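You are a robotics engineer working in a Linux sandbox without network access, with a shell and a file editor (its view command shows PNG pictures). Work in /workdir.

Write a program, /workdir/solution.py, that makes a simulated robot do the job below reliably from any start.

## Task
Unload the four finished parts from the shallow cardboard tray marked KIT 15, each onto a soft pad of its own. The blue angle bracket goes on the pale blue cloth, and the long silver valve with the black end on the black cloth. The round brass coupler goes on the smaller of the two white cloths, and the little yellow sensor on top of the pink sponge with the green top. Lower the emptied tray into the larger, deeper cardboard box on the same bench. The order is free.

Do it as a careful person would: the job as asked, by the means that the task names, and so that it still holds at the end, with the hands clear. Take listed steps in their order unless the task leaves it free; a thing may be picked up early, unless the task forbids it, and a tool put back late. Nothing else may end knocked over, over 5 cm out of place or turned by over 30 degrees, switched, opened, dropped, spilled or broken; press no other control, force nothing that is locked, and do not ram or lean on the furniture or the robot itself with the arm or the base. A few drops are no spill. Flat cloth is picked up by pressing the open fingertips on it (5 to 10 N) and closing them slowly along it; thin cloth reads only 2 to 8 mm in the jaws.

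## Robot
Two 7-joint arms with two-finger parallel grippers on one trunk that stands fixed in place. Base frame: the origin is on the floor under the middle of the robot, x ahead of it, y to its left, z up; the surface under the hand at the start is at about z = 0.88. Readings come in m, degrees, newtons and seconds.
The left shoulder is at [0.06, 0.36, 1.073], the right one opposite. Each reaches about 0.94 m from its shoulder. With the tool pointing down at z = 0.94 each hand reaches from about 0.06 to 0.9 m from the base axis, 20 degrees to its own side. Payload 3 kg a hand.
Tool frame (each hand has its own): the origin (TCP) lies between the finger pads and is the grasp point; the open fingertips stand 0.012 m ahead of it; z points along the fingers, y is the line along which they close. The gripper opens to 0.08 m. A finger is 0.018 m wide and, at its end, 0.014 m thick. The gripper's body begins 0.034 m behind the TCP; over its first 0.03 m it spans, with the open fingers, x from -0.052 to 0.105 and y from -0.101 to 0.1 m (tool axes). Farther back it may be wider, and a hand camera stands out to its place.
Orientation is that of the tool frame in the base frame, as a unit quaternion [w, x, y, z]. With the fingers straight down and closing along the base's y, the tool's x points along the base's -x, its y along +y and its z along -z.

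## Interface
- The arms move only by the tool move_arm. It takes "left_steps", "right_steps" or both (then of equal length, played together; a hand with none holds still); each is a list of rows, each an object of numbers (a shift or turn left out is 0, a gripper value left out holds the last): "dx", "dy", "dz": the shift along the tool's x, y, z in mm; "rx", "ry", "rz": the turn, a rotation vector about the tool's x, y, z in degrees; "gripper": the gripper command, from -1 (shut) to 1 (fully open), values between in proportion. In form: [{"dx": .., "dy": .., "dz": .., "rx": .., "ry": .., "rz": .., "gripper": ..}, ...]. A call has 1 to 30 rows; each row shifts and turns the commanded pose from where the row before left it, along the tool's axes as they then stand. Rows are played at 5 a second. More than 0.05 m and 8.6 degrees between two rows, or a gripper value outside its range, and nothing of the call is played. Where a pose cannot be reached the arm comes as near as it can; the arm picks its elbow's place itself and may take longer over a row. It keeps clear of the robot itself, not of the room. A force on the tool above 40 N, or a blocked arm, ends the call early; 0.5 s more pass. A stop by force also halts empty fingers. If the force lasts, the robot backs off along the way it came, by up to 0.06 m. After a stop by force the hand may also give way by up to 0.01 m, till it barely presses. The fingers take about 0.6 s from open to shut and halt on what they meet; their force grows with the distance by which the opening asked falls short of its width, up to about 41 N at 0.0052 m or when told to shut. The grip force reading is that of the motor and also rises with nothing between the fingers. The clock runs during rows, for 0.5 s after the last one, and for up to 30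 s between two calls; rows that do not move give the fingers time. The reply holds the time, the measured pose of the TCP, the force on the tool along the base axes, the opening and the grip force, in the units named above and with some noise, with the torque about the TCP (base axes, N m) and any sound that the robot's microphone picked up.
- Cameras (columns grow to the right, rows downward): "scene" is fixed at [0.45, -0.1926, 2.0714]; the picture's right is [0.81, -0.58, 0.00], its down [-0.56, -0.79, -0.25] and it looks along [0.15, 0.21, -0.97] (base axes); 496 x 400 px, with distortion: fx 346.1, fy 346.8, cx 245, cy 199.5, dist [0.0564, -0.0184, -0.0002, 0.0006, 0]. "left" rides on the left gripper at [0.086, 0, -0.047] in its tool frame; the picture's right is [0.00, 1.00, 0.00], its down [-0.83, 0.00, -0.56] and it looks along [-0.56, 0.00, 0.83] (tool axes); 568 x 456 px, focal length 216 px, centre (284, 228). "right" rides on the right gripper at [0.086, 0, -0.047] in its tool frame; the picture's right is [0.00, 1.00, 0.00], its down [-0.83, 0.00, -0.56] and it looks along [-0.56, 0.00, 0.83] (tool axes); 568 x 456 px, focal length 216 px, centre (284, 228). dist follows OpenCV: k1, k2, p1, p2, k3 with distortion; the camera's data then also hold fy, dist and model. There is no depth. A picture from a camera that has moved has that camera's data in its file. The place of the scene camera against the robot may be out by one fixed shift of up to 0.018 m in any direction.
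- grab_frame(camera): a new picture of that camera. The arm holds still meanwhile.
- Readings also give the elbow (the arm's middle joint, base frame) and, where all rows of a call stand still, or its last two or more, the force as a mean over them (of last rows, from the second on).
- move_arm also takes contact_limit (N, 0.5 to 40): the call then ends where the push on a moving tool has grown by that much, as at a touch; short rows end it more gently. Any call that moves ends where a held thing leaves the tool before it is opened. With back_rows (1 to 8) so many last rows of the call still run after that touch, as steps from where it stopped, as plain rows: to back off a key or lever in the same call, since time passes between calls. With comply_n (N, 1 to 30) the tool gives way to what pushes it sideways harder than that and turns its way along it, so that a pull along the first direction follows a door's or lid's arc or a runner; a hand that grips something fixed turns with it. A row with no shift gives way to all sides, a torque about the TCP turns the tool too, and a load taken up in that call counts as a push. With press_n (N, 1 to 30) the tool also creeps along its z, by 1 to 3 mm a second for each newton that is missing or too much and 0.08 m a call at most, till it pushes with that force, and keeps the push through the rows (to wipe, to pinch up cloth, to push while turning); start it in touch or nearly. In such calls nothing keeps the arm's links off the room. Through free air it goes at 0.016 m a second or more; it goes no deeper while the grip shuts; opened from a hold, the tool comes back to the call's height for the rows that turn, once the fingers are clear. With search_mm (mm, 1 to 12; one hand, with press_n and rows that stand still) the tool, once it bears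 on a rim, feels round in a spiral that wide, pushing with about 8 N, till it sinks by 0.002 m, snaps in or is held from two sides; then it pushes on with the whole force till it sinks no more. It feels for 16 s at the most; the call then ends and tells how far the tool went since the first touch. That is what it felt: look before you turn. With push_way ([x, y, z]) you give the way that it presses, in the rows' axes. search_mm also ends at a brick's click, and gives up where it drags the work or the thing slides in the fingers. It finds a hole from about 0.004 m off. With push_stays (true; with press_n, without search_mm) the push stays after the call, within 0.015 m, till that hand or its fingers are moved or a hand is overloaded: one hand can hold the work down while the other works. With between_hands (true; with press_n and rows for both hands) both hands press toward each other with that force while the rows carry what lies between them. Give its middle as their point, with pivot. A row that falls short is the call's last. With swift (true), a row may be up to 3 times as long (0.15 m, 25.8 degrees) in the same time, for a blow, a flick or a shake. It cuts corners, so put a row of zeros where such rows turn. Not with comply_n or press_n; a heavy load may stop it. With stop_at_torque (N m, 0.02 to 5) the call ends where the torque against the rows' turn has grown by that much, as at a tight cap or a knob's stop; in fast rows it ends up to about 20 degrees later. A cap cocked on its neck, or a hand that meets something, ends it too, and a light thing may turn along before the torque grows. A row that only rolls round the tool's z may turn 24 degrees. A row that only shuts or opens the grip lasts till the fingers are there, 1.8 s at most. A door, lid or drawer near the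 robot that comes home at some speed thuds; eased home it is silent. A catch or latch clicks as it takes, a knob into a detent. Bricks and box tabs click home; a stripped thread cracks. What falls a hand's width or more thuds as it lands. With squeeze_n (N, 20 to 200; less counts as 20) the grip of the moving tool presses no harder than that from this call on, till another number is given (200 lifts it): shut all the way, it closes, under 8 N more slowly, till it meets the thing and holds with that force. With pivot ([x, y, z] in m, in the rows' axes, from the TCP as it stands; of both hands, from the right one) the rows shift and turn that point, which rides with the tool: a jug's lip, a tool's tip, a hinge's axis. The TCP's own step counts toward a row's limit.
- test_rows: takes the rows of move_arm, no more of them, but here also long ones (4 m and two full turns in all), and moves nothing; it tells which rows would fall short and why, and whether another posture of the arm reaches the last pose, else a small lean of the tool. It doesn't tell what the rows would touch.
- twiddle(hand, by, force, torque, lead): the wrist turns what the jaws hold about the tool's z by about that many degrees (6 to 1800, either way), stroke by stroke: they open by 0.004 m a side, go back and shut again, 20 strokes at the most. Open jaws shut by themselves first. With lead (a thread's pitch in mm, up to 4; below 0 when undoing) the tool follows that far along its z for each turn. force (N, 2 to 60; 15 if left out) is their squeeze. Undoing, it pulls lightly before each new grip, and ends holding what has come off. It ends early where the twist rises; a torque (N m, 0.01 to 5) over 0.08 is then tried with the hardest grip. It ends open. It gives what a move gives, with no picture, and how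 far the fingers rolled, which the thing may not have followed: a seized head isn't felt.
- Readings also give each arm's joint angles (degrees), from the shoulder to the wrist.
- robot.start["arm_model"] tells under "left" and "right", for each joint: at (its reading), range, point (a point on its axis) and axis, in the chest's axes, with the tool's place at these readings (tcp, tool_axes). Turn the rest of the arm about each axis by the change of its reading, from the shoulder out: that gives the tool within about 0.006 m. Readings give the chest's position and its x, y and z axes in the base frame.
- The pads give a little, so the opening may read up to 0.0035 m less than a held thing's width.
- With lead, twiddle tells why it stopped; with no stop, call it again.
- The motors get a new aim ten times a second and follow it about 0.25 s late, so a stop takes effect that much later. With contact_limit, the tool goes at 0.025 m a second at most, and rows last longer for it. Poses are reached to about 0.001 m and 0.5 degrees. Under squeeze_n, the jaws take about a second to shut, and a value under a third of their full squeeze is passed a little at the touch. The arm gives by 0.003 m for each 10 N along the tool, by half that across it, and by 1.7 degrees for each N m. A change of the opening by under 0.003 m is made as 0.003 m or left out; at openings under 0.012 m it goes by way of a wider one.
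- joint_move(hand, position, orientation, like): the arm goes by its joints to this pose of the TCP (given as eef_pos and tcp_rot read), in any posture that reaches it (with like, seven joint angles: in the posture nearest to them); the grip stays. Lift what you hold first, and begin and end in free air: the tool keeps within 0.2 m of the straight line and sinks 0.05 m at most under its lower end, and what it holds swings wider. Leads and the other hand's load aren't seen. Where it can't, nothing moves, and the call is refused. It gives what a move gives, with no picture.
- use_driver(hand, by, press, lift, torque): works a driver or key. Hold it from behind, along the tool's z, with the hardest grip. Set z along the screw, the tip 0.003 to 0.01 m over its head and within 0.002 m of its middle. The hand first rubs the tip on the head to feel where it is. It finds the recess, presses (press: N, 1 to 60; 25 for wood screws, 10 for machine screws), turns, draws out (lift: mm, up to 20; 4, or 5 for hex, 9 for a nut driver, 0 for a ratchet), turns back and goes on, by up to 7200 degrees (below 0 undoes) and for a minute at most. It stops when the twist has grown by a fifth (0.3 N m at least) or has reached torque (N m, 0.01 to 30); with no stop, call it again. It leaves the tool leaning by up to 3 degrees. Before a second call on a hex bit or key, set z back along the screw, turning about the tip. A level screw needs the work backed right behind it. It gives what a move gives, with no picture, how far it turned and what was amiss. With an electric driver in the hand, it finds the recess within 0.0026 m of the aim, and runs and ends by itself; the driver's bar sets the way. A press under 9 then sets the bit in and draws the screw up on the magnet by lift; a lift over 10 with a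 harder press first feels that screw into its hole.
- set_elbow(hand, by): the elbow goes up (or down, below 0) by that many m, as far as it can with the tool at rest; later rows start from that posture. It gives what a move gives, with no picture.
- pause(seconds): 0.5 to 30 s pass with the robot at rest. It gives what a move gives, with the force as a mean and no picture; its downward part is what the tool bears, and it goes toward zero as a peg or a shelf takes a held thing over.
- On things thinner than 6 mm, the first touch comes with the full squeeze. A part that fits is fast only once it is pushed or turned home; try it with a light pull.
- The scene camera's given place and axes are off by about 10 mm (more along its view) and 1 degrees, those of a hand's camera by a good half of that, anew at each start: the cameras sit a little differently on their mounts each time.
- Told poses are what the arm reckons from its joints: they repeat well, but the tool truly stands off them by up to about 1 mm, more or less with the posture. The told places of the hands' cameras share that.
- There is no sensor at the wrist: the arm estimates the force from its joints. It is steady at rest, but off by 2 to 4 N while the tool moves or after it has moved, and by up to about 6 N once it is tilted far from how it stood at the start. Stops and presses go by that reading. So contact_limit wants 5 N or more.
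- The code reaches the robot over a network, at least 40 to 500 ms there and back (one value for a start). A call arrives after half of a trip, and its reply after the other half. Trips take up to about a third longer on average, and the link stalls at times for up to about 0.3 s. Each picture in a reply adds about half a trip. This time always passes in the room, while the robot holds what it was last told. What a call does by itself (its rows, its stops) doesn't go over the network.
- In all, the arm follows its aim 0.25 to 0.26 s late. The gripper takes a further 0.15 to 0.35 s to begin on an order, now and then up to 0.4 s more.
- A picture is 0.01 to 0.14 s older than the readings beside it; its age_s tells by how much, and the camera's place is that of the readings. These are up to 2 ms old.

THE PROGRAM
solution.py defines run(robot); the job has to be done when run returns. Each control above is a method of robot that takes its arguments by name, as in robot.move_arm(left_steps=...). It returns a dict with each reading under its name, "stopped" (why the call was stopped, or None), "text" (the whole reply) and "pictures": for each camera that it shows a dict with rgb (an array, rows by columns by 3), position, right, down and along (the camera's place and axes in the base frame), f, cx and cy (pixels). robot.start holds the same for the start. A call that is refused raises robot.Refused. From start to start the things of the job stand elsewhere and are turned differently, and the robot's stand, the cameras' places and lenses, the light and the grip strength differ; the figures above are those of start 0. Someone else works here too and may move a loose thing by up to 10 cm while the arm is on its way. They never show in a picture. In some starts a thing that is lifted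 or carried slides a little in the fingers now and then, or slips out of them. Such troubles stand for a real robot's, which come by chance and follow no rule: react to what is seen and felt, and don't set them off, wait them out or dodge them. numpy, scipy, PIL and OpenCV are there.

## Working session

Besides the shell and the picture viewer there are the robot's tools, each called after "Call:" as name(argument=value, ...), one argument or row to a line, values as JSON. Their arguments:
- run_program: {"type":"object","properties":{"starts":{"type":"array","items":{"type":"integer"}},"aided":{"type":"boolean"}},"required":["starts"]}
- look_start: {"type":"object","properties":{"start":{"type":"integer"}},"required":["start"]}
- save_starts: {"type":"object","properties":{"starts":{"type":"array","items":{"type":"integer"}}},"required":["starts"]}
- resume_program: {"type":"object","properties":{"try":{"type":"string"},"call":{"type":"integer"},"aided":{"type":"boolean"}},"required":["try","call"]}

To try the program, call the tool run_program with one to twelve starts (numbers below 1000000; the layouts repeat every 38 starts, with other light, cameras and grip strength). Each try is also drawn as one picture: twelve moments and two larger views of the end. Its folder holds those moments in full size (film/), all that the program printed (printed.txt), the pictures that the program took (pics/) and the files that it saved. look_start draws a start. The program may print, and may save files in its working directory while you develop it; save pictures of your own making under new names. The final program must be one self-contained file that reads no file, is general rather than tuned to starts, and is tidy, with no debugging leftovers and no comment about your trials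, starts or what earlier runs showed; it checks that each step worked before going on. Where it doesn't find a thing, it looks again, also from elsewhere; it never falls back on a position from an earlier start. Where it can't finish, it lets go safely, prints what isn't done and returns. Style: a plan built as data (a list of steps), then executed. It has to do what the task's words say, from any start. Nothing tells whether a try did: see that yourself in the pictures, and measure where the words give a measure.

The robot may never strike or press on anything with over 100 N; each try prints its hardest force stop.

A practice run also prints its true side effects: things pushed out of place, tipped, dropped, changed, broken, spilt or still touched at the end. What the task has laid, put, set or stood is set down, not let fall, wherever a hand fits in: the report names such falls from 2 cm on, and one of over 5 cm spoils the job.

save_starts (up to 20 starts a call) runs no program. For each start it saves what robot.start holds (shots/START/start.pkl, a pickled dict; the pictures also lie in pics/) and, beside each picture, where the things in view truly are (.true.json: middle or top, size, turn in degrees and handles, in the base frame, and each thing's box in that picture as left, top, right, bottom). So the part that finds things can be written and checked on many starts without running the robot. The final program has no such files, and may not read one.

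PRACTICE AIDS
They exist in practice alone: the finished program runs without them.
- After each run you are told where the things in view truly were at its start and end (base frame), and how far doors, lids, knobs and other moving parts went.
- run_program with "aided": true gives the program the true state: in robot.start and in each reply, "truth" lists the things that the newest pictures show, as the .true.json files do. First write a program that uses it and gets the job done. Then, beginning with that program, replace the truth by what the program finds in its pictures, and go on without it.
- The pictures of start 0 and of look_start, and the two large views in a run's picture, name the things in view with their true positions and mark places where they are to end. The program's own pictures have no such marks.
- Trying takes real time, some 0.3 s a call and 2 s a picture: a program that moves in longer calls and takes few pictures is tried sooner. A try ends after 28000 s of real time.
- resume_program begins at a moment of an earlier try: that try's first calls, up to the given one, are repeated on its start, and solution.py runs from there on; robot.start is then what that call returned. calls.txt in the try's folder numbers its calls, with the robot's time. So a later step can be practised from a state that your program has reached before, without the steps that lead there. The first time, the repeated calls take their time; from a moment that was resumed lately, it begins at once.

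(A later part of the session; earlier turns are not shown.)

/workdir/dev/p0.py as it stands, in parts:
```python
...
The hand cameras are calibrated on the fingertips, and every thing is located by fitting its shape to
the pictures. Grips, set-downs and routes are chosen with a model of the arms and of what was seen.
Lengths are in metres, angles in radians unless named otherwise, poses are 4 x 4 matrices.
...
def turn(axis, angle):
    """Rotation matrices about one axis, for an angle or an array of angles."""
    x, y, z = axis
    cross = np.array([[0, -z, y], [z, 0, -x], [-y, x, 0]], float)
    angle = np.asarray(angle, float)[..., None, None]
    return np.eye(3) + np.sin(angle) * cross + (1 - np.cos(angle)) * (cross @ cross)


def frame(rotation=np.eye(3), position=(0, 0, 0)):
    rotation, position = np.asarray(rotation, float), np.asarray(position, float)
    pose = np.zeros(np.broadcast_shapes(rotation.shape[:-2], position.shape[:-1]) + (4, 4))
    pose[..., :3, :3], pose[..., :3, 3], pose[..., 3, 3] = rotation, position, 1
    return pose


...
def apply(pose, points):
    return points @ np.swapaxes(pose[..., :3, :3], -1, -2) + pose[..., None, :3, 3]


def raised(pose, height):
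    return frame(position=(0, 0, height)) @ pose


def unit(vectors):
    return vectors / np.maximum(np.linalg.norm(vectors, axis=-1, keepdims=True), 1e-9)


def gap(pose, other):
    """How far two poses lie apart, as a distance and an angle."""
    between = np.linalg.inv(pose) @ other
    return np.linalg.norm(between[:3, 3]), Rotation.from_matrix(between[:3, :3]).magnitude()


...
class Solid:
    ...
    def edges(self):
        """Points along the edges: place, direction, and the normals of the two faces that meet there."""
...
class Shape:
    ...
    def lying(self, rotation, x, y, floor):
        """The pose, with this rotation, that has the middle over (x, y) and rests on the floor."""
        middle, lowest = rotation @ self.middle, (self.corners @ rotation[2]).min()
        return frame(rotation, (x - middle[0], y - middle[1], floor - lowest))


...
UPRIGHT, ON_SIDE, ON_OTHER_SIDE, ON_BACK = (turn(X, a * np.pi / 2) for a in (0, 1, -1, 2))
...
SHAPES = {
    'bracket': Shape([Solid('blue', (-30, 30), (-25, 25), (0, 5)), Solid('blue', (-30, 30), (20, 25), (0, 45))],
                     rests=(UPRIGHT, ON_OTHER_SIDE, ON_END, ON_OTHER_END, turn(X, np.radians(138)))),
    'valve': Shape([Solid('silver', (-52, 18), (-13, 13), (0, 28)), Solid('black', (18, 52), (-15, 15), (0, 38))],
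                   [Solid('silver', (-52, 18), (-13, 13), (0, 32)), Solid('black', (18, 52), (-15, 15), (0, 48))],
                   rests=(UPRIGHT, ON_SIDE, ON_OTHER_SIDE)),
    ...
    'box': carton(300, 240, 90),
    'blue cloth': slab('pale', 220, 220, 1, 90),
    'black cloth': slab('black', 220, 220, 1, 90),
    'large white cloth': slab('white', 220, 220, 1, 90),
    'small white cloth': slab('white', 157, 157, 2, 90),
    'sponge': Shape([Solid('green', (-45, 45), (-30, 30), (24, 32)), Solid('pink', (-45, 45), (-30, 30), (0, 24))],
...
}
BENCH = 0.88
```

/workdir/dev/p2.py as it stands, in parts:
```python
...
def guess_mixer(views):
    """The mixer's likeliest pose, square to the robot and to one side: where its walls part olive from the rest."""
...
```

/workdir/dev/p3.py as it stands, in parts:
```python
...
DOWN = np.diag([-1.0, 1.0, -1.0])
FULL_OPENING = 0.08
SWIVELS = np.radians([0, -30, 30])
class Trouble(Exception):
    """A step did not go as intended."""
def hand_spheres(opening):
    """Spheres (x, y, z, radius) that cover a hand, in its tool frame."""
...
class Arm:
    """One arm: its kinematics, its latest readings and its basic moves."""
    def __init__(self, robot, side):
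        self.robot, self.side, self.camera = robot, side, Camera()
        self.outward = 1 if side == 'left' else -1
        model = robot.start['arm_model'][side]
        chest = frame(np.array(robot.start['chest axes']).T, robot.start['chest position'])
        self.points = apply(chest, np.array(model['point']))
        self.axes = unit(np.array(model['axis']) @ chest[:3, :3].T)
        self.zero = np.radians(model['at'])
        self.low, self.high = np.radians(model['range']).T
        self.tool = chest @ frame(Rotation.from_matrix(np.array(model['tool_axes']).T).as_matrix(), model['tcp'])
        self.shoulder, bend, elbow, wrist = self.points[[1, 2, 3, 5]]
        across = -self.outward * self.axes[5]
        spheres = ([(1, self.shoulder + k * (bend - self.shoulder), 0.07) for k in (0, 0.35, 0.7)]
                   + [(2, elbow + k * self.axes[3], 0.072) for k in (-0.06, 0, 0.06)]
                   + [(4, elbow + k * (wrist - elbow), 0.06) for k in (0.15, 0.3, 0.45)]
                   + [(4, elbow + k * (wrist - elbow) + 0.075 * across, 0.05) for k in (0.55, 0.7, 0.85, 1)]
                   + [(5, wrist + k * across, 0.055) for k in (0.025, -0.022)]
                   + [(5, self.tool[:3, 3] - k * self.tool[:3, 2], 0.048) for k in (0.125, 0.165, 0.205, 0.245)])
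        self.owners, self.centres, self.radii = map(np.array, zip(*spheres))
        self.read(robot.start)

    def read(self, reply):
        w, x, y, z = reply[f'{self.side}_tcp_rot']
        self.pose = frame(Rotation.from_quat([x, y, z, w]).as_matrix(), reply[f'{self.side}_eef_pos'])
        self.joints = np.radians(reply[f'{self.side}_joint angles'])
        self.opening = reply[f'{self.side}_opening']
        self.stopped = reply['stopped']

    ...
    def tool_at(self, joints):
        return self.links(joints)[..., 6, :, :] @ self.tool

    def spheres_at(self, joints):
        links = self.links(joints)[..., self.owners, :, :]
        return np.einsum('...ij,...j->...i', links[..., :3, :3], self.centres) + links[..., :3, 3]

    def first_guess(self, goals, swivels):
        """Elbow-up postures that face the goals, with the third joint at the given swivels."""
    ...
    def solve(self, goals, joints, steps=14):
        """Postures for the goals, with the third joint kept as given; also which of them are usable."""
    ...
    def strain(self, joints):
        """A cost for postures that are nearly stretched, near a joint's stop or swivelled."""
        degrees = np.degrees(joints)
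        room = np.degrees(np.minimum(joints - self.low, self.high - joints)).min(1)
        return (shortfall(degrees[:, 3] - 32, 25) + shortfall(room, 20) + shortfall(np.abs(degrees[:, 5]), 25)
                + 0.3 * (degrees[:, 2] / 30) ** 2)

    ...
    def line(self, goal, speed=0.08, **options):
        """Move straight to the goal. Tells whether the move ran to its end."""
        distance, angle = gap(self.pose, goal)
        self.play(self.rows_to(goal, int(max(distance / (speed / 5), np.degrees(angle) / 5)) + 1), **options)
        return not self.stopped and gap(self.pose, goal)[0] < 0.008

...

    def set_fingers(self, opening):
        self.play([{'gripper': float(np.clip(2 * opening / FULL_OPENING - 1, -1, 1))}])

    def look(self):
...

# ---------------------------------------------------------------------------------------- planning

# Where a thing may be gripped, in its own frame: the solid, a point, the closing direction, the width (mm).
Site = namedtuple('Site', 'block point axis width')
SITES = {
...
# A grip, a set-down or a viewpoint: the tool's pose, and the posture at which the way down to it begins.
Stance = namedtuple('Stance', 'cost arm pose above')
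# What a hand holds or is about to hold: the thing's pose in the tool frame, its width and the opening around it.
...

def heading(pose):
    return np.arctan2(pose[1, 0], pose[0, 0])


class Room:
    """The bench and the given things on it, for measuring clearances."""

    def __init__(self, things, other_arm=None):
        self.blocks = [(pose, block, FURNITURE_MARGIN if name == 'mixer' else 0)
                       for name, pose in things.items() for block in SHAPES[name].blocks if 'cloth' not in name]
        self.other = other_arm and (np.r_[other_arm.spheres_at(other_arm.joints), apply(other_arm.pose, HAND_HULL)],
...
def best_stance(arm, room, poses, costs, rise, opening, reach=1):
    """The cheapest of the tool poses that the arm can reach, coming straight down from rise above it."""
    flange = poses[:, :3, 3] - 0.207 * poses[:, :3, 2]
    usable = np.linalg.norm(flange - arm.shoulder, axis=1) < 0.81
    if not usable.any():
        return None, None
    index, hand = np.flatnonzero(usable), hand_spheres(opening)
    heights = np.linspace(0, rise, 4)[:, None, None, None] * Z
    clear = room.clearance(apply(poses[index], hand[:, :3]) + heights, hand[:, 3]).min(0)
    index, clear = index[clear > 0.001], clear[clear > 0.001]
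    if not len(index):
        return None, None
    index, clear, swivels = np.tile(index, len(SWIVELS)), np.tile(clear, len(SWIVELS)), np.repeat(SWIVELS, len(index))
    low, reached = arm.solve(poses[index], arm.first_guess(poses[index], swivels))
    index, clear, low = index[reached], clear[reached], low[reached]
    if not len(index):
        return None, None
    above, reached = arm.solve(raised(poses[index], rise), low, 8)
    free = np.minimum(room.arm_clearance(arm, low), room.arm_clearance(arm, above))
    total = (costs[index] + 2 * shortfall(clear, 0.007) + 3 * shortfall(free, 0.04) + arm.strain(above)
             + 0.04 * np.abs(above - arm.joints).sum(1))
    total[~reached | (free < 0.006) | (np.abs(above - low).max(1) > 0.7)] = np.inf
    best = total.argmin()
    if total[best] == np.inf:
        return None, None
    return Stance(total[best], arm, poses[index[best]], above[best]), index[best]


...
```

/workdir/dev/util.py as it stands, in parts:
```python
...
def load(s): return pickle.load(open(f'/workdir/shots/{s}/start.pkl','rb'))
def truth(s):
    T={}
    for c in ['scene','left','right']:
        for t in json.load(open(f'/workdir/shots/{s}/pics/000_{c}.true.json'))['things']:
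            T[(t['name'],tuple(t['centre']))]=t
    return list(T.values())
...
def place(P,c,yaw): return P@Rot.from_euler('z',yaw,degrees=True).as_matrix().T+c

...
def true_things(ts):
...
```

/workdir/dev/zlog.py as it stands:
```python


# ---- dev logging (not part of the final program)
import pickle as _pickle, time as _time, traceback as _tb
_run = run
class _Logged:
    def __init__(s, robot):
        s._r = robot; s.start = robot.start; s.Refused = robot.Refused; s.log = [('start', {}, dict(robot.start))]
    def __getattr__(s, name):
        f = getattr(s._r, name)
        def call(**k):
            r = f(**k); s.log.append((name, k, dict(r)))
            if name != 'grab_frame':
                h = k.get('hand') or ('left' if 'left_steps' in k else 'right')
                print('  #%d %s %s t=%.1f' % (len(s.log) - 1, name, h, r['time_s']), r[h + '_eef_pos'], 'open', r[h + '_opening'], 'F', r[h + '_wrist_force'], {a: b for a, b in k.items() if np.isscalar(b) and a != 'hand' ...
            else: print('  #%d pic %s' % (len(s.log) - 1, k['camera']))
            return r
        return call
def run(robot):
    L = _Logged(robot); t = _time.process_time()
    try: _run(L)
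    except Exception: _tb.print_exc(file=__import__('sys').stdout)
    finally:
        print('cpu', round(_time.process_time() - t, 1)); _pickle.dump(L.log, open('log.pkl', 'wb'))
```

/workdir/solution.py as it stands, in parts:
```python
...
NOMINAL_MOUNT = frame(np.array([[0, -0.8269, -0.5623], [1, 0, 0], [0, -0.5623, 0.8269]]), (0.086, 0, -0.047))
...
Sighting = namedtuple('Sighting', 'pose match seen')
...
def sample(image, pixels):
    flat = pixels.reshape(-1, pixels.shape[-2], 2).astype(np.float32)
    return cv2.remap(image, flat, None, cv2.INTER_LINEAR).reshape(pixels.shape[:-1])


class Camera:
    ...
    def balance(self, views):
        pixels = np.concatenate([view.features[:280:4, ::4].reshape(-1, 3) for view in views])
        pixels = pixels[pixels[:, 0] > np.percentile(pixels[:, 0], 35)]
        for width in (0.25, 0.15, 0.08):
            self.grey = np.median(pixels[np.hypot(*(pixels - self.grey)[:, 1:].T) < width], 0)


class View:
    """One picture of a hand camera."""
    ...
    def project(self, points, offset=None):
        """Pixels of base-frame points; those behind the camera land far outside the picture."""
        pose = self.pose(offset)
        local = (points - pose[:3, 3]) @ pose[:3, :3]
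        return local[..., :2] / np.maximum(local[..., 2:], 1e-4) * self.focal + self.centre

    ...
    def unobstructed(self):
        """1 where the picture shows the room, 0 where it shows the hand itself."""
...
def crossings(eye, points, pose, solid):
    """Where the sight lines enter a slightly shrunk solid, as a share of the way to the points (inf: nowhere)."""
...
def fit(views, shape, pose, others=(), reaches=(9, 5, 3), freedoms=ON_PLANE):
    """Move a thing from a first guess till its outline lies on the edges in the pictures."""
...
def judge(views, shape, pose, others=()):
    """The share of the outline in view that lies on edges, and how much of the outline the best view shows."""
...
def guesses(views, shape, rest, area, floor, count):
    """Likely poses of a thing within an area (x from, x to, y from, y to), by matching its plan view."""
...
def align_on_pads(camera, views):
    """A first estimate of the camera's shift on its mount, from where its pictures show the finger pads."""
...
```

```bash
cd /workdir && python - <<'EOF'
p=open('dev/p3.py').read()
p=p[:p.index("# ---------------------------------------------------------------------------------------- planning")].rstrip()+'\n'
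p=p.replace("""        self.outward = 1 if side == 'left' else -1
""","""        self.outward, self.hold = (1 if side == 'left' else -1), None
""")
p=p.replace("""    def set_fingers(self, opening):
        self.play([{'gripper': float(np.clip(2 * opening / FULL_OPENING - 1, -1, 1))}])
""","""    def set_fingers(self, opening, **options):
        self.play([{'gripper': float(np.clip(2 * opening / FULL_OPENING - 1, -1, 1))}], **options)
""")
open('dev/p3.py','w').write(p)
EOF
cat > dev/p4.py <<'EOF'


# ---------------------------------------------------------------------------------------- planning

# Where a thing may be gripped, in its own frame: the block, a point, the closing direction, the width (mm).
Site = namedtuple('Site', 'block point axis width')
SITES = {
    'bracket': [Site(1, (0, 22.5, 30), Y, 5), Site(0, (0, -10, 2.5), Z, 5), Site(1, (0, 22.5, 20), X, 60)],
    'valve': [Site(0, (-2, 0, 14), Y, 26), Site(0, (-2, 0, 15), Z, 30)],
    'coupler': [Site(1, (0, 0, 29), turn(Z, a) @ X, 25) for a in np.radians(range(0, 180, 15))],
    'sensor': [Site(0, (-6, 0, 11), Y, 26), Site(0, (-6, 0, 11), Z, 22)],
    'tray': [Site(1, (0, -88, 35), Y, 4), Site(2, (0, 88, 35), Y, 4),
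             Site(3, (-118, 0, 35), X, 4), Site(4, (118, 0, 35), X, 4)],
}
# How high a thing is carried; depths of the TCP under its top and plays of the open fingers, each with a cost;
# how far past the expected touch it is lowered; the squeeze (N).
Handling = namedtuple('Handling', 'rise depths plays overshoot squeeze')
PART = Handling(0.065, ((0.009, 0), (0.003, 0.3)), ((0.011, 0), (0.007, 0.4)), 0.01, 200)
HANDLING = dict.fromkeys(SITES, PART) | {'tray': Handling(0.12, ((0.006, 0),), ((0.007, 0),), 0, 200)}
LEANS = np.radians([0, 10, 18, 25, 32, 40, 50, -10, -20, -30, -40])
FURNITURE_MARGIN = 0.01
HAND_HULL = np.array([(0, -0.06, -0.06), (0, 0.06, -0.06), (0.06, 0, -0.06), (0, 0, -0.02)])

# A grip, a set-down or a viewpoint: the tool's pose, and the posture at which the way down to it begins.
Stance = namedtuple('Stance', 'cost arm pose above')
# What a hand holds or is about to hold: the thing's pose in the tool frame, how it lay, its width, the opening around it.
Hold = namedtuple('Hold', 'name inside rest width opening')


def cost_of(stance):
    return stance.cost if stance else np.inf


def nearest_rest(shape, pose):
    return max(shape.rests, key=lambda rest: rest[2] @ pose[2, :3])


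def load_spheres(hold):
    """Points along the edges of a held thing, in the tool frame, as spheres without size."""
    shape = SHAPES[hold.name]
    points = np.r_[shape.corners, np.concatenate([solid.edges()[::2, 0] for solid in shape.solids])]
    return np.c_[apply(hold.inside, points), np.zeros(len(points))]


class Room:
    """The bench, the given things on it and the other arm, for measuring clearances."""

    def __init__(self, things, other_arm=None):
        self.blocks = [(pose, block, FURNITURE_MARGIN if name == 'mixer' else 0)
                       for name, pose in things.items() for block in SHAPES[name].blocks if 'cloth' not in name]
        self.other = other_arm and np.r_[other_arm.spheres_at(other_arm.joints), apply(other_arm.pose, HAND_HULL)]

    def clearance(self, centres, radii):
        """For each set of spheres, the least distance to anything."""
        least = centres[..., 2] - BENCH
        low, high = centres.reshape(-1, 3).min(0), centres.reshape(-1, 3).max(0)
        for pose, block, margin in self.blocks:
            corners = apply(pose, block.corners)
            if np.maximum(corners.min(0) - high, low - corners.max(0)).max() < 0.12:
                outside = np.abs((centres - pose[:3, 3]) @ pose[:3, :3] - block.centre) - block.half
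                distance = np.linalg.norm(np.maximum(outside, 0), axis=-1) + np.minimum(outside.max(-1), 0)
                least = np.minimum(least, distance - margin)
        return (least - radii).min(-1)

    def tool_clearance(self, poses, spheres):
        return self.clearance(apply(poses, spheres[:, :3]), spheres[:, 3])

    def arm_clearance(self, arm, joints):
        centres = arm.spheres_at(joints)
        least = self.clearance(centres, arm.radii)
        if self.other is not None:
            mine = np.concatenate([centres, apply(arm.tool_at(joints), HAND_HULL)], -2)
            least = np.minimum(least, np.linalg.norm(mine[..., None, :] - self.other, axis=-1).min((-1, -2)) - 0.15)
        return least

    def hides(self, eye, points):
        return np.min([crossings(eye, points, pose, block) for pose, block, _ in self.blocks], 0) < 1


def best_stance(arm, room, poses, costs, hand, rise=0, load=None, swivels=SWIVELS):
    """The cheapest of the tool poses that the arm can reach, coming straight down from rise above it."""
    near = np.linalg.norm(poses[:, :3, 3] - 0.207 * poses[:, :3, 2] - arm.shoulder, axis=1) < 0.81
    index, swivels = np.tile(np.flatnonzero(near), len(swivels)), np.repeat(swivels, near.sum())
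    if len(index):
        low, reached = arm.solve(poses[index], arm.first_guess(poses[index], swivels))
        index, low = index[reached], low[reached]
    if not len(index):
        return None
    above, reached = arm.solve(raised(poses[index], rise), low, 8)
    free = np.minimum(room.arm_clearance(arm, low), room.arm_clearance(arm, above))
    totals = costs[index] + 3 * shortfall(free, 0.04) + arm.strain(above) + 0.04 * np.abs(above - arm.joints).sum(1)
    totals[~reached | (free < 0.003) | (np.abs(above - low).max(1) > 0.7)] = np.inf
    best, heights = None, np.linspace(0, rise, 6)[:, None] * Z
    for k in totals.argsort():
        if totals[k] >= cost_of(best):
            break
        way = frame(position=heights) @ poses[index[k]]
        clear = room.tool_clearance(way, hand).min()
        if load is not None:
            clear = min(clear, room.tool_clearance(raised(way, 0.008), load).min())
        total = totals[k] + 3 * shortfall(clear, 0.007)
        if clear > 0.001 and total < cost_of(best):
            best = Stance(total, arm, poses[index[k]], above[k])
    return best


def grips(arm, room, name, pose):
    """The best ways for an arm to grip a thing as it lies, for each lean of the tool: stance and hold."""
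    shape, handling, groups = SHAPES[name], HANDLING[name], {}
    bottom = apply(pose, shape.corners)[:, 2].min()
    for number, site in enumerate(SITES[name]):
        axis = pose[:3, :3] @ site.axis
        if abs(axis[2]) > 0.45:
            continue
        x, y, _ = apply(pose, np.array([site.point]) / 1000)[0]
        top = apply(pose, shape.blocks[site.block].corners)[:, 2].max()
        for sign, lean, (depth, cost) in product((1, -1), LEANS, handling.depths):
            along = unit(axis[2] * axis - Z)
            rotation = np.c_[np.cross(sign * axis, along), sign * axis, along] @ turn(Y, lean)
            kind = (lean, site.width, sign) if name != 'tray' else (lean, site.width, sign, number)
            groups.setdefault(kind, []).append((frame(rotation, (x, y, max(top - depth, bottom + 0.0185))),
                                                cost + (lean / 0.6) ** 2 + site.width / 60))
    options = []
    for (_, width, *_), rows in groups.items():
        poses, costs = map(np.array, zip(*rows))
        best = None, None
        for play, penalty in handling.plays:
            if costs.min() + penalty < cost_of(best[0]):
                opening = min(width / 1000 + 2 * play, FULL_OPENING)
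                stance = best_stance(arm, room, poses, costs + penalty, hand_spheres(opening), handling.rise)
                if cost_of(stance) < cost_of(best[0]):
                    inside = np.linalg.inv(stance.pose) @ pose
                    best = stance, Hold(name, inside, nearest_rest(shape, pose), width / 1000, opening)
        options += [best] if best[0] else []
    return sorted(options, key=lambda option: option[0].cost)


def landings_on_pad(hold, pad_name, pad):
    """Poses for a held part on its pad, with costs that favour the pad's middle."""
    shape, pad_shape, poses, costs = SHAPES[hold.name], SHAPES[pad_name], [], []
    shifts = [(0, 0)] + [r * np.array([np.cos(a), np.sin(a)])
                         for r in (0.015, 0.03, 0.045) for a in np.radians([140, 180, 220])]
    for yaw, shift in product(heading(pad) + np.radians(range(0, 360, 15)), shifts):
        pose = shape.lying(turn(Z, yaw) @ hold.rest, *(pad[:2, 3] + shift), BENCH + pad_shape.high[2])
        border = (pad_shape.high - np.abs(apply(np.linalg.inv(pad) @ pose, shape.corners)))[:, :2].min()
        if border > 0 and np.hypot(*shift) < 0.45 * pad_shape.high[:2].min():
            poses.append(pose)
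            costs.append((np.hypot(*shift) / 0.03) ** 2 + 1.5 * shortfall(border, 0.015))
    return poses, costs


def landings_in_box(hold, box):
    """Poses for the tray in the box. The far edge goes down first, so that the hand's body stays above the rim."""
    gripped = np.linalg.inv(hold.inside)[:3, 3]
    side = np.eye(3)[np.abs(gripped[:2]).argmax()] * np.sign(gripped)
    poses, costs = [], []
    for yaw, tilt, back, aside in product((0, np.pi), np.radians([3, 4, 5, 6, 8]), (0.008, 0.012, 0.016), (0, -0.01, 0.01)):
        level = box[:3, :3] @ turn(Z, yaw)
        x, y, _ = box[:3, 3] + level @ (aside * np.cross(Z, side) - back * side)
        poses.append(SHAPES['tray'].lying(level @ turn(np.cross(side, Z), tilt), x, y, BENCH + SHEET))
        costs.append((2 * gripped @ side * tilt / 0.025) ** 2 + (aside / 0.02) ** 2 + ((back - 0.012) / 0.01) ** 2)
    return poses, costs


def landings_aside(hold, things, near):
    """Poses for a held thing on bare bench, with costs that favour the given place."""
    shape = SHAPES[hold.name]
    spots = bench_spots(things['mixer'], 0.03)
    spots = spots[is_bare(things, spots, shape.radius + 0.02, hold.name)]
    distances = np.linalg.norm(spots[:, :2] - near[:2], axis=1)
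    rows = [(shape.lying(turn(Z, yaw) @ hold.rest, *spots[k, :2], BENCH), 10 * distances[k])
            for k in distances.argsort()[:120:5] for yaw in np.radians(range(0, 360, 30))]
    return [pose for pose, _ in rows], [cost for _, cost in rows]


def set_down(arm, room, hold, landings):
    poses, costs = landings
    return best_stance(arm, room, np.reshape(poses, (-1, 4, 4)) @ np.linalg.inv(hold.inside), np.array(costs),
                       hand_spheres(hold.opening), HANDLING[hold.name].rise, load_spheres(hold))


def bench_spots(mixer, spacing):
    """A grid of points over the stretch of bench where the job lies."""
    x, y = np.mgrid[-0.36:0.3:spacing, -0.12:1.11:spacing].reshape(2, -1)
    return apply(mixer, np.c_[x, y, np.zeros_like(x)])


def is_bare(things, points, margin, *ignored):
    """Which points on the bench lie more than the margin from the footprints of the things, and from its edges."""
    local = apply(np.linalg.inv(things['mixer']), points)
    bare = (local[:, 0] > margin - 0.4) & (local[:, 0] < 0.32 - margin) & (local[:, 1] < 1.15 - margin)
    for name, pose in things.items():
        if name not in ignored:
            shape = SHAPES[name]
            outside = np.abs(apply(np.linalg.inv(pose), points) - shape.middle) - (shape.high - shape.middle)
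            bare &= np.linalg.norm(np.maximum(outside, 0), axis=1) > margin
    return bare


def best_pull(arm, things, cargo):
    """A way to slide the tray, with its cargo, by one wall toward the robot: cost, grip, hold and end pose."""
    tray, best = things['tray'], (np.inf, None, None, None)
    around = Room({name: pose for name, pose in things.items() if name not in ('tray', *cargo)})
    rim = apply(tray, SHAPES['tray'].edges[0][:, 0]) * (1, 1, 0) + BENCH * Z
    remoteness = lambda shift: np.linalg.norm((tray[:3, 3] + shift - BETWEEN_ARMS)[:2])
    for grip, hold in grips(arm, Room(things), 'tray', tray):
        normal = unit(grip.pose[:3, 1] * (1, 1, 0))
        shifts = [turn(Z, a) @ normal * length for a in np.radians([-35, -18, 0, 18, 35])
                  for length in np.arange(-0.21, 0.22, 0.03)]
        for shift in sorted(shifts, key=remoteness):
            cost = 0.3 * grip.cost + 20 * remoteness(shift)
            if cost >= best[0] or remoteness(shift) > remoteness(0) - 0.04:
                break
            swept = (rim + np.linspace(0.3, 1, 5)[:, None, None] * shift).reshape(-1, 3)
            end = frame(position=shift) @ grip.pose
            if (is_bare(things, swept, 0.012, 'tray', *cargo).all()
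                    and best_stance(arm, around, end[None], np.zeros(1), hand_spheres(hold.opening), PART.rise)):
                best = cost, grip, hold, end
    return best


def spheres_in_flight(arm):
    """The hand and what it holds."""
    hand = hand_spheres(arm.opening)
    return np.r_[hand, load_spheres(arm.hold)] if arm.hold else hand


def viewpoint(arm, room, point, height, earlier=()):
    """A stance from which the arm's camera sees a point from about that height, and not from an earlier place."""
    poses, costs = [], []
    for yaw, slant, scale in product(np.radians(range(0, 360, 30)), np.radians([8, 20, 32, 42]), (1, 1.3, 1.7)):
        rotation = turn(Z, yaw) @ DOWN
        eye = point + scale * height * (Z + np.tan(slant) * rotation[:, 0])
        if not room.hides(eye, point[None])[0]:
            poses.append(frame(rotation, eye - rotation @ NOMINAL_MOUNT[:3, 3]))
            costs.append(slant ** 2 + 2 * (scale - 1) + 2 * sum(shortfall(np.linalg.norm(eye - e), 0.15) for e in earlier))
    return best_stance(arm, room, np.reshape(poses, (-1, 4, 4)), np.array(costs), spheres_in_flight(arm) + (0, 0, 0, 0.025))


def parking_place(arm, room):
    """A stance high up and far out on the arm's own side."""
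    places = list(product((0.36, 0.44, 0.52), (0.5, 0.44, 0.38, 0.32, 0.26, 0.2)))
    poses = np.array([frame(DOWN, (x, y * arm.outward, BENCH + 0.33)) for x, y in places])
    return best_stance(arm, room, poses, np.array([4 * x - 12 * y for x, y in places]),
                       hand_spheres(FULL_OPENING) + (0, 0, 0, 0.03))


def route(arm, room, goal):
    """Postures that lead to the goal by straight joint moves, clear of everything and no higher than need be."""
    spheres, start = spheres_in_flight(arm), arm.joints

    def clearances(joints):
        return np.c_[room.arm_clearance(arm, joints), room.tool_clearance(arm.tool_at(joints), spheres)]

    needed = np.minimum(clearances(np.array([start, goal])).min(0) - 0.003, 0.018)

    def is_clear(one, other):
        count = int(np.abs(other - one).sum() / 0.1) + 3
        return (clearances(np.linspace(one, other, count)) > needed).all()

    if is_clear(start, goal):
        return [goal]
    random = np.random.default_rng(0)
    shares = random.choice([0, 0.25, 0.5, 0.75, 1], 400)
    shifts = random.uniform((-1, -1, 0), 1, (400, 3)) * np.linspace(0.04, 0.32, 400)[:, None]
    seeds = start + shares[:, None] * (goal - start)
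    vias, reached = arm.solve(frame(position=shifts) @ arm.tool_at(seeds), seeds)
    vias = vias[reached & (np.abs(vias - seeds).max(1) < 1.5)]
    vias = vias[(clearances(vias) > 0.02).all(1)] if len(vias) else vias
    places, ends = arm.tool_at(vias)[:, :3, 3], arm.tool_at(np.array([start, goal]))[:, :3, 3]
    detours = np.linalg.norm(places[:, None] - ends, axis=2).sum(1) + places[:, 2]
    outbound, inbound = [], []
    for via in vias[detours.argsort()]:
        leaves, arrives = is_clear(start, via), is_clear(via, goal)
        if leaves and arrives:
            return [via, goal]
        pairs = [(via, other) for other in inbound[-4:] if leaves] + [(other, via) for other in outbound[-4:] if arrives]
        for first, second in pairs:
            if is_clear(first, second):
                return [first, second, goal]
        outbound += [via] * int(leaves)
        inbound += [via] * int(arrives)
    raise Trouble(f'the {arm.side} arm has no clear way')
EOF
python - <<'EOF'
p=open('/workdir/dev/p0.py').read()
p=p.replace('''def gap(pose, other):''','''def heading(pose):
    return np.arctan2(pose[1, 0], pose[0, 0])


def shortfall(value, wanted):
    """A cost that grows from 0 to 1 as the value falls from what is wanted to nothing."""
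    return (np.maximum(wanted - value, 0) / wanted) ** 2


def gap(pose, other):''').replace("BENCH = 0.88\n","BENCH, SHEET = 0.88, 0.004\nBETWEEN_ARMS = np.array([0.52, 0, BENCH])\n")
open('/workdir/dev/p0.py','w').write(p)
EOF
cat > dev/p5.py <<'EOF'


# ----------------------------------------------------------------------------------- what lies where

PARTS = ('bracket', 'valve', 'coupler', 'sensor')
# Each of these is looked for after the ones before it, which hide it or look like it.
SEARCH_ORDER = ('box', 'tray', 'blue cloth', 'black cloth', 'large white cloth', 'small white cloth', 'sponge') + PARTS
LOOK_ALIKES = {'tray': ('box',), 'box': ('tray',), 'small white cloth': ('large white cloth',)}
GOOD_MATCH, FAIR_MATCH, ENOUGH_SEEN = 0.62, 0.4, 0.25


class Bench:
    """The poses of the things, as last seen. Those that have gone from there are doubtful until seen again."""

    def __init__(self):
        self.things, self.doubtful = {}, set()

    def knows(self, name):
        return name in self.things and name not in self.doubtful

    def without(self, *names):
        return {name: pose for name, pose in self.things.items() if name not in names}

    def blocks(self, name):
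        """What may hide the named thing."""
        return [(pose, block) for other, pose in self.without(name, *self.doubtful).items()
                if 'cloth' not in other for block in SHAPES[other].blocks]

    def middle(self, name):
        return apply(self.things[name], SHAPES[name].middle[None])[0]

    def covers(self, name, point, border=0):
        """Whether the point lies over the named thing, at least the border in from its edges."""
        if name not in self.things:
            return False
        return (np.abs(apply(np.linalg.inv(self.things[name]), point[None])[0]) < SHAPES[name].high - border)[:2].all()

    def settled(self, name, pose):
        """The pose brought to rest on what lies under it."""
        shape, floor = SHAPES[name], BENCH
        middle = apply(pose, shape.middle[None])[0]
        for support in ('box', 'tray', 'sponge') if name in PARTS else ('box',) if name == 'tray' else ():
            if self.covers(support, middle):
                floor = self.things[support][2, 3] + (SHAPES[support].high[2] if support == 'sponge' else SHEET)
        rest = nearest_rest(shape, pose)
        spin = pose[:3, :3] @ rest.T
        yaw = np.arctan2(spin[1, 0] - spin[0, 1], spin[0, 0] + spin[1, 1])
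        return shape.lying(turn(Z, yaw) @ rest, *middle[:2], floor)

    def candidates(self, name, views):
        """First guesses for a thing: where it was, then what the pictures suggest nearby, in each way it can lie."""
        shape, anchor = SHAPES[name], name if name in self.things or name not in PARTS else 'tray'
        if name in self.things:
            yield [self.things[name]]
        if anchor in self.things:
            area = self.middle(anchor)[:2, None] + (-0.26, 0.26)
        else:
            spots = bench_spots(self.things['mixer'], 0.03)
            area = np.c_[spots.min(0), spots.max(0)][:2]
        taken = [(self.things[other], SHAPES[other]) for other in ('mixer', *LOOK_ALIKES.get(name, ()))
                 if self.knows(other) and not (name in self.things and self.covers(other, self.middle(name)))]
        for rest in shape.rests:
            yield [self.settled(name, pose) for pose in guesses(views, shape, rest, area, BENCH, 3, taken)]

    def locate(self, name, views):
        """Find a thing in the views. Tells whether it was seen."""
        shape, others, best = SHAPES[name], self.blocks(name), Sighting(None, 0, 0)
        reaches = (9, 5, 3) if name in PARTS else (14, 9, 5, 3)
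        for poses in self.candidates(name, views):
            for pose in poses:
                sighting = fit(views, shape, pose, others, reaches)
                if sighting.seen > ENOUGH_SEEN and sighting.match > best.match + 0.03:
                    best = sighting
            if best.match > GOOD_MATCH:
                break
        if best.match > FAIR_MATCH:
            self.things[name] = best.pose
            self.doubtful.discard(name)
        return best.match > FAIR_MATCH

    def update(self, view, wanted=(), held=None):
        """Bring the wanted things, and those that the view shows well, up to date."""
        eye = view.pose()[:3, 3]
        for name in SEARCH_ORDER:
            if name in self.things and name != held:
                offset = eye - self.middle(name)
                close = np.linalg.norm(offset) < 0.3 + SHAPES[name].radius and unit(offset)[2] > 0.6
                if name in wanted or close and judge([view], SHAPES[name], self.things[name], self.blocks(name)).seen > 0.6:
                    if not self.locate(name, [view]):
                        self.doubtful.add(name)

    def holds(self, step):
        """Whether the step's thing is known to lie on, or in, its goal."""
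        if not (self.knows(step.thing) and self.knows(step.goal)):
            return False
        border = 0.085 if step.thing == 'tray' else 0.4 * SHAPES[step.goal].high[:2].min()
        return self.covers(step.goal, self.middle(step.thing), border)

    def cargo(self):
        return [name for name in PARTS if name in self.things and self.covers('tray', self.middle(name))]
EOF
cat > dev/p6.py <<'EOF'


# ----------------------------------------------------------------------------------------- the job

Step = namedtuple('Step', 'thing goal')
PLAN = [
    Step('bracket', 'blue cloth'),
    Step('valve', 'black cloth'),
    Step('coupler', 'small white cloth'),
    Step('sensor', 'sponge'),
    Step('tray', 'box'),
]
ATTEMPTS, ROUNDS = 5, 3
AWKWARD = 5.5
TOUCH, BUMP = 6, 9


class Job:
    """Carries out the steps of the plan, checking each move by sight and by feel."""

    def __init__(self, robot):
        self.robot, self.bench = robot, Bench()
        self.arms = [Arm(robot, side) for side in ('left', 'right')]
        self.parking = {}

    # Moving about

    def other(self, arm):
        return self.arms[arm is self.arms[0]]

    def room(self, arm, alone=False):
        things = self.bench.without(arm.hold and arm.hold.name)
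        return Room(things, None if alone else self.other(arm))

    def travel(self, arm, posture):
        if np.abs(posture - arm.joints).max() > np.radians(3):
            for joints in route(arm, self.room(arm), posture):
                arm.swing(joints)

    def park(self, arm):
        if arm not in self.parking:
            self.parking[arm] = parking_place(arm, Room({'mixer': self.bench.things['mixer']}))
        if not self.parking[arm]:
            raise Trouble(f'there is no place to park the {arm.side} arm')
        self.travel(arm, self.parking[arm].above)

    def approach(self, stance):
        self.park(self.other(stance.arm))
        self.travel(stance.arm, stance.above)

    # Looking

    def survey(self):
        """Look all round by rolling the wrists alone, as the room is not known yet; calibrate on what is seen."""
        views = [View(self.robot.start['pictures'][arm.side], arm.camera, arm.opening) for arm in self.arms]
        for angles in ((-100, 200, -100), (-50, 100, -50)):
            for count, angle in enumerate(angles, 1):
                rows = [{'rz': angle / 10}] * 10
                reply = self.robot.move_arm(left_steps=rows, right_steps=rows)
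                for arm in self.arms:
                    arm.read(reply)
                    views += [arm.look()] if count < len(angles) else []
            for arm in self.arms:
                own = [view for view in views if view.camera is arm.camera]
                arm.camera.balance(own)
                align_on_pads(arm.camera, own)
            self.calibrate(views)
            mixer, evidence = guess_mixer(views)
            if evidence > 8:
                break
        else:
            raise Trouble('the ink mixer, which tells where the bench stands, is not in sight')
        self.bench.things['mixer'] = mixer
        for names in (SEARCH_ORDER[:5], SEARCH_ORDER):
            for name in names:
                self.bench.locate(name, views)
            self.calibrate(views)
        self.bench.things['mixer'] = fit(views, SHAPES['mixer'], mixer, freedoms=np.eye(6)[:2]).pose
        for name in SEARCH_ORDER:
            if not self.bench.knows(name) and name != 'large white cloth':
                self.find(name, views)

    def calibrate(self, views):
        things = {name: self.bench.things[name] for name in SEARCH_ORDER[:5] if self.bench.knows(name)}
        calibrate([arm.camera for arm in self.arms], views, things, self.bench.blocks)
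        self.bench.things.update(things)

    def look(self, arm, *wanted):
        view = arm.look()
        if arm.hold:
            self.check_seat(arm, view)
        self.bench.update(view, wanted, arm.hold and arm.hold.name)
        return view

    def look_at(self, point, height, earlier=()):
        """Take a picture of a point from above; a hand that holds something does so itself."""
        arms = [arm for arm in self.arms if arm.hold] or self.arms
        eyes = [view.pose()[:3, 3] for view in earlier]
        stance = min((viewpoint(arm, self.room(arm, alone=True), point, height, eyes) for arm in arms), key=cost_of)
        if not stance:
            return None
        self.approach(stance)
        if not stance.arm.hold and stance.arm.opening < FULL_OPENING - 0.005:
            stance.arm.set_fingers(FULL_OPENING)
        return self.look(stance.arm)

    def find(self, name, earlier=()):
        """Look for a thing where it was last seen, then at the nearest stretches of bench not seen yet."""
        bench, views = self.bench, []
        spots = bench_spots(bench.things['mixer'], 0.05) + 0.02 * Z
        anchor = name if name in bench.things else 'tray' if name in PARTS and bench.knows('tray') else None
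        centre = bench.middle(anchor) * (1, 1, 0) + (BENCH + 0.05) * Z if anchor else BETWEEN_ARMS
        targets = [centre] * 2 if anchor else []
        open_spots = spots[np.linalg.norm(spots - centre, axis=1).argsort()]
        open_spots = open_spots[is_bare({'mixer': bench.things['mixer']}, open_spots, 0.02)]
        for _ in range(12):
            for view in [*earlier, *views]:
                open_spots = open_spots[~self.shows(view, open_spots)] if len(open_spots) else open_spots
            if not targets and not len(open_spots):
                break
            target, open_spots = (targets.pop(), open_spots) if targets else (open_spots[0], open_spots[1:])
            view = self.look_at(target, 0.17 + SHAPES[name].radius * 0.8, views)
            views += [view] if view else []
            if view and (bench.locate(name, views) or len(views) > 1 and bench.locate(name, [view])):
                return
        raise Trouble(f'the {name} was not found')

    def shows(self, view, points):
        """Which of the points the view shows well."""
        eye = view.pose()[:3, 3]
        in_picture = cv2.erode(view.unobstructed(), np.ones((31, 31)), borderValue=0)
        return ((sample(in_picture, view.project(points).clip(-9, 2000)) > 0.5) & (unit(eye - points)[:, 2] > 0.7)
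                & ~Room(self.bench.without(*PARTS, 'sponge', *self.bench.doubtful)).hides(eye, points))

    def make_sure_of(self, *names):
        for name in names:
            if not self.bench.knows(name):
                self.find(name)

    def check_seat(self, arm, view):
        """See how the held thing sits now: it may have slid or turned between the pads."""
        name, pose = arm.hold.name, arm.pose @ arm.hold.inside
        x, y, z = arm.pose[:3, :3].T
        freedoms = np.array([[*x, 0, 0, 0], [*z, 0, 0, 0], [0, 0, 0, *y]])
        sighting = fit([view], SHAPES[name], pose, (), (18, 10, 5, 3), freedoms)
        if sighting.match > FAIR_MATCH and sighting.seen > 0.15:
            pose = sighting.pose
            arm.hold = arm.hold._replace(inside=np.linalg.inv(arm.pose) @ pose)
        self.bench.things[name] = pose

    # Choosing

    def landings(self, hold, goal):
        if isinstance(goal, np.ndarray):
            return landings_aside(hold, self.bench.things, goal)
        if goal == 'box':
            return landings_in_box(hold, self.bench.things[goal])
        return landings_on_pad(hold, goal, self.bench.things[goal])

    def best_transfer(self, name, goal):
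        """The grip with which a thing is most easily both taken up and set down at its goal: cost, grip, hold."""
        there, after = Room(self.bench.things), Room(self.bench.without(name))
        options = [option for arm in self.arms for option in grips(arm, there, name, self.bench.things[name])]
        best = np.inf, None, None
        for grip, hold in sorted(options, key=lambda option: option[0].cost):
            if grip.cost < best[0]:
                cost = grip.cost + cost_of(set_down(grip.arm, after, hold, self.landings(hold, goal)))
                best = (cost, grip, hold) if cost < best[0] else best
        return best

    # Handling

    def take_hold(self, grip, hold):
        """Go to a grip, look once more, come down around the thing and close the fingers on it."""
        arm, name, handling = grip.arm, hold.name, HANDLING[hold.name]
        self.approach(grip)
        arm.set_fingers(hold.opening)
        self.look(arm, name)
        if not self.bench.knows(name):
            raise Trouble(f'the {name} is no longer where it was')
        pose = self.bench.things[name]
        if name == 'coupler' and hold.rest is UPRIGHT:
            pose = frame((grip.pose @ hold.inside)[:3, :3], pose[:3, 3])
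        target = pose @ np.linalg.inv(hold.inside)
        distance, angle = gap(target, grip.pose)
        if distance > 0.02 or angle > 0.3 or not best_stance(arm, self.room(arm), target[None], np.zeros(1),
                                                             hand_spheres(hold.opening), handling.rise):
            raise Trouble(f'the {name} lies differently now')
        arm.line(raised(target, 0.05))
        if arm.line(target, contact_limit=BUMP):
            arm.set_fingers(0, squeeze_n=handling.squeeze)
            arm.hold = hold._replace(inside=np.linalg.inv(arm.pose) @ pose)
            if self.has_hold(arm) and arm.opening < hold.width + 0.004:
                return arm
        arm.hold = hold
        self.release(arm)
        self.bench.doubtful.add(name)
        raise Trouble(f'the grip on the {name} failed')

    def has_hold(self, arm):
        return arm.opening > max(arm.hold.width - 0.009, 0.0004)

    def release(self, arm):
        """Open the fingers and draw the hand straight up."""
        hold, arm.hold = arm.hold, None
        arm.set_fingers(hold.opening)
        arm.line(raised(arm.pose, np.clip(BENCH + 0.16 - arm.pose[2, 3], 0, HANDLING[hold.name].rise)))

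    def check_hold(self, arm):
        """If the held thing has slipped out, note where it will have fallen and give up this attempt."""
        if arm.stopped:
            arm.read(self.robot.pause(seconds=0.7))
        if not self.has_hold(arm):
            name = arm.hold.name
            self.bench.things[name] = self.bench.settled(name, arm.pose @ arm.hold.inside)
            self.bench.doubtful.add(name)
            self.release(arm)
            raise Trouble(f'the {name} slipped out of the fingers')

    def lower(self, arm, target):
        """Lower the held thing till it rests. Tells whether it came to rest where it should."""
        overshoot = HANDLING[arm.hold.name].overshoot
        arm.line(raised(target, max(0.05, HANDLING[arm.hold.name].rise - 0.015)))
        if not arm.stopped and arm.line(raised(target, 0.008), contact_limit=BUMP):
            arm.line(raised(target, -overshoot), speed=0.01, contact_limit=TOUCH)
        touched, height = arm.stopped, arm.pose[2, 3] - target[2, 3]
        self.check_hold(arm)
        return height < 0.014 and bool(touched or not overshoot)

    def put_down(self, arm, goal):
        """Carry the held thing to its goal, make sure that the goal is still there, and set it down."""
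        name, watched, fresh = arm.hold.name, [goal] * isinstance(goal, str), False
        for _ in range(2 * ATTEMPTS):
            try:
                self.make_sure_of(*watched)
                stance = set_down(arm, self.room(arm), arm.hold, self.landings(arm.hold, goal))
                if not stance:
                    break
                distance, angle = gap(arm.pose, arm.tool_at(stance.above))
                if not fresh or distance > 0.035 or angle > 0.45:
                    self.travel(arm, stance.above)
                    self.look(arm, *watched)
                    fresh = all(map(self.bench.knows, watched))
                elif self.lower(arm, stance.pose):
                    self.bench.things[name] = self.bench.settled(name, arm.pose @ arm.hold.inside)
                    self.release(arm)
                    return
                else:
                    fresh = False
                    arm.line(raised(arm.pose, max(arm.tool_at(stance.above)[2, 3] - arm.pose[2, 3], 0)))
            except Trouble as trouble:
                if not arm.hold:
                    raise
                self.check_hold(arm)
                print(trouble)
                fresh = False
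        raise Trouble(f'the {name} could not be set down')

    def let_go(self):
        """Set down on bare bench whatever a hand still holds."""
        for arm in self.arms:
            if arm.hold:
                self.put_down(arm, arm.pose[:3, 3])

    def pull_tray(self):
        """Slide the tray nearer. Tells whether there was a way to."""
        cargo = self.bench.cargo()
        _, grip, hold, end = min((best_pull(arm, self.bench.things, cargo) for arm in self.arms), key=lambda pull: pull[0])
        if not grip:
            return False
        arm = self.take_hold(grip, hold)
        start = arm.pose
        arm.line(frame(position=end[:3, 3] - grip.pose[:3, 3]) @ start, contact_limit=20)
        for name in ('tray', *cargo):
            self.bench.things[name] = self.bench.settled(name, arm.pose @ np.linalg.inv(start) @ self.bench.things[name])
        self.release(arm)
        self.find('tray')
        return True

    def transfer(self, name, goal):
        """Move a thing to its goal; where no arm can do that in one go, bring it within better reach."""
        cost, grip, hold = self.best_transfer(name, goal)
        if cost > AWKWARD and name in ('tray', *self.bench.cargo()) and self.pull_tray():
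            return
        if not grip:
            goal = (self.bench.middle(name) + self.bench.middle(goal)) * (0.15, 0, 0) + 0.7 * BETWEEN_ARMS
            cost, grip, hold = self.best_transfer(name, goal)
        if not grip:
            self.bench.doubtful.add(name)
            raise Trouble(f'the {name} cannot be gripped as it lies')
        arm = self.take_hold(grip, hold)
        arm.line(raised(arm.pose, HANDLING[name].rise))
        self.check_hold(arm)
        self.put_down(arm, goal)
        self.look(arm, name)

    def carry_out(self, step):
        for attempt in range(ATTEMPTS + 1):
            try:
                self.let_go()
                self.make_sure_of(step.thing, step.goal)
                if self.bench.holds(step) or attempt == ATTEMPTS or step.thing == 'tray' and self.bench.cargo():
                    return
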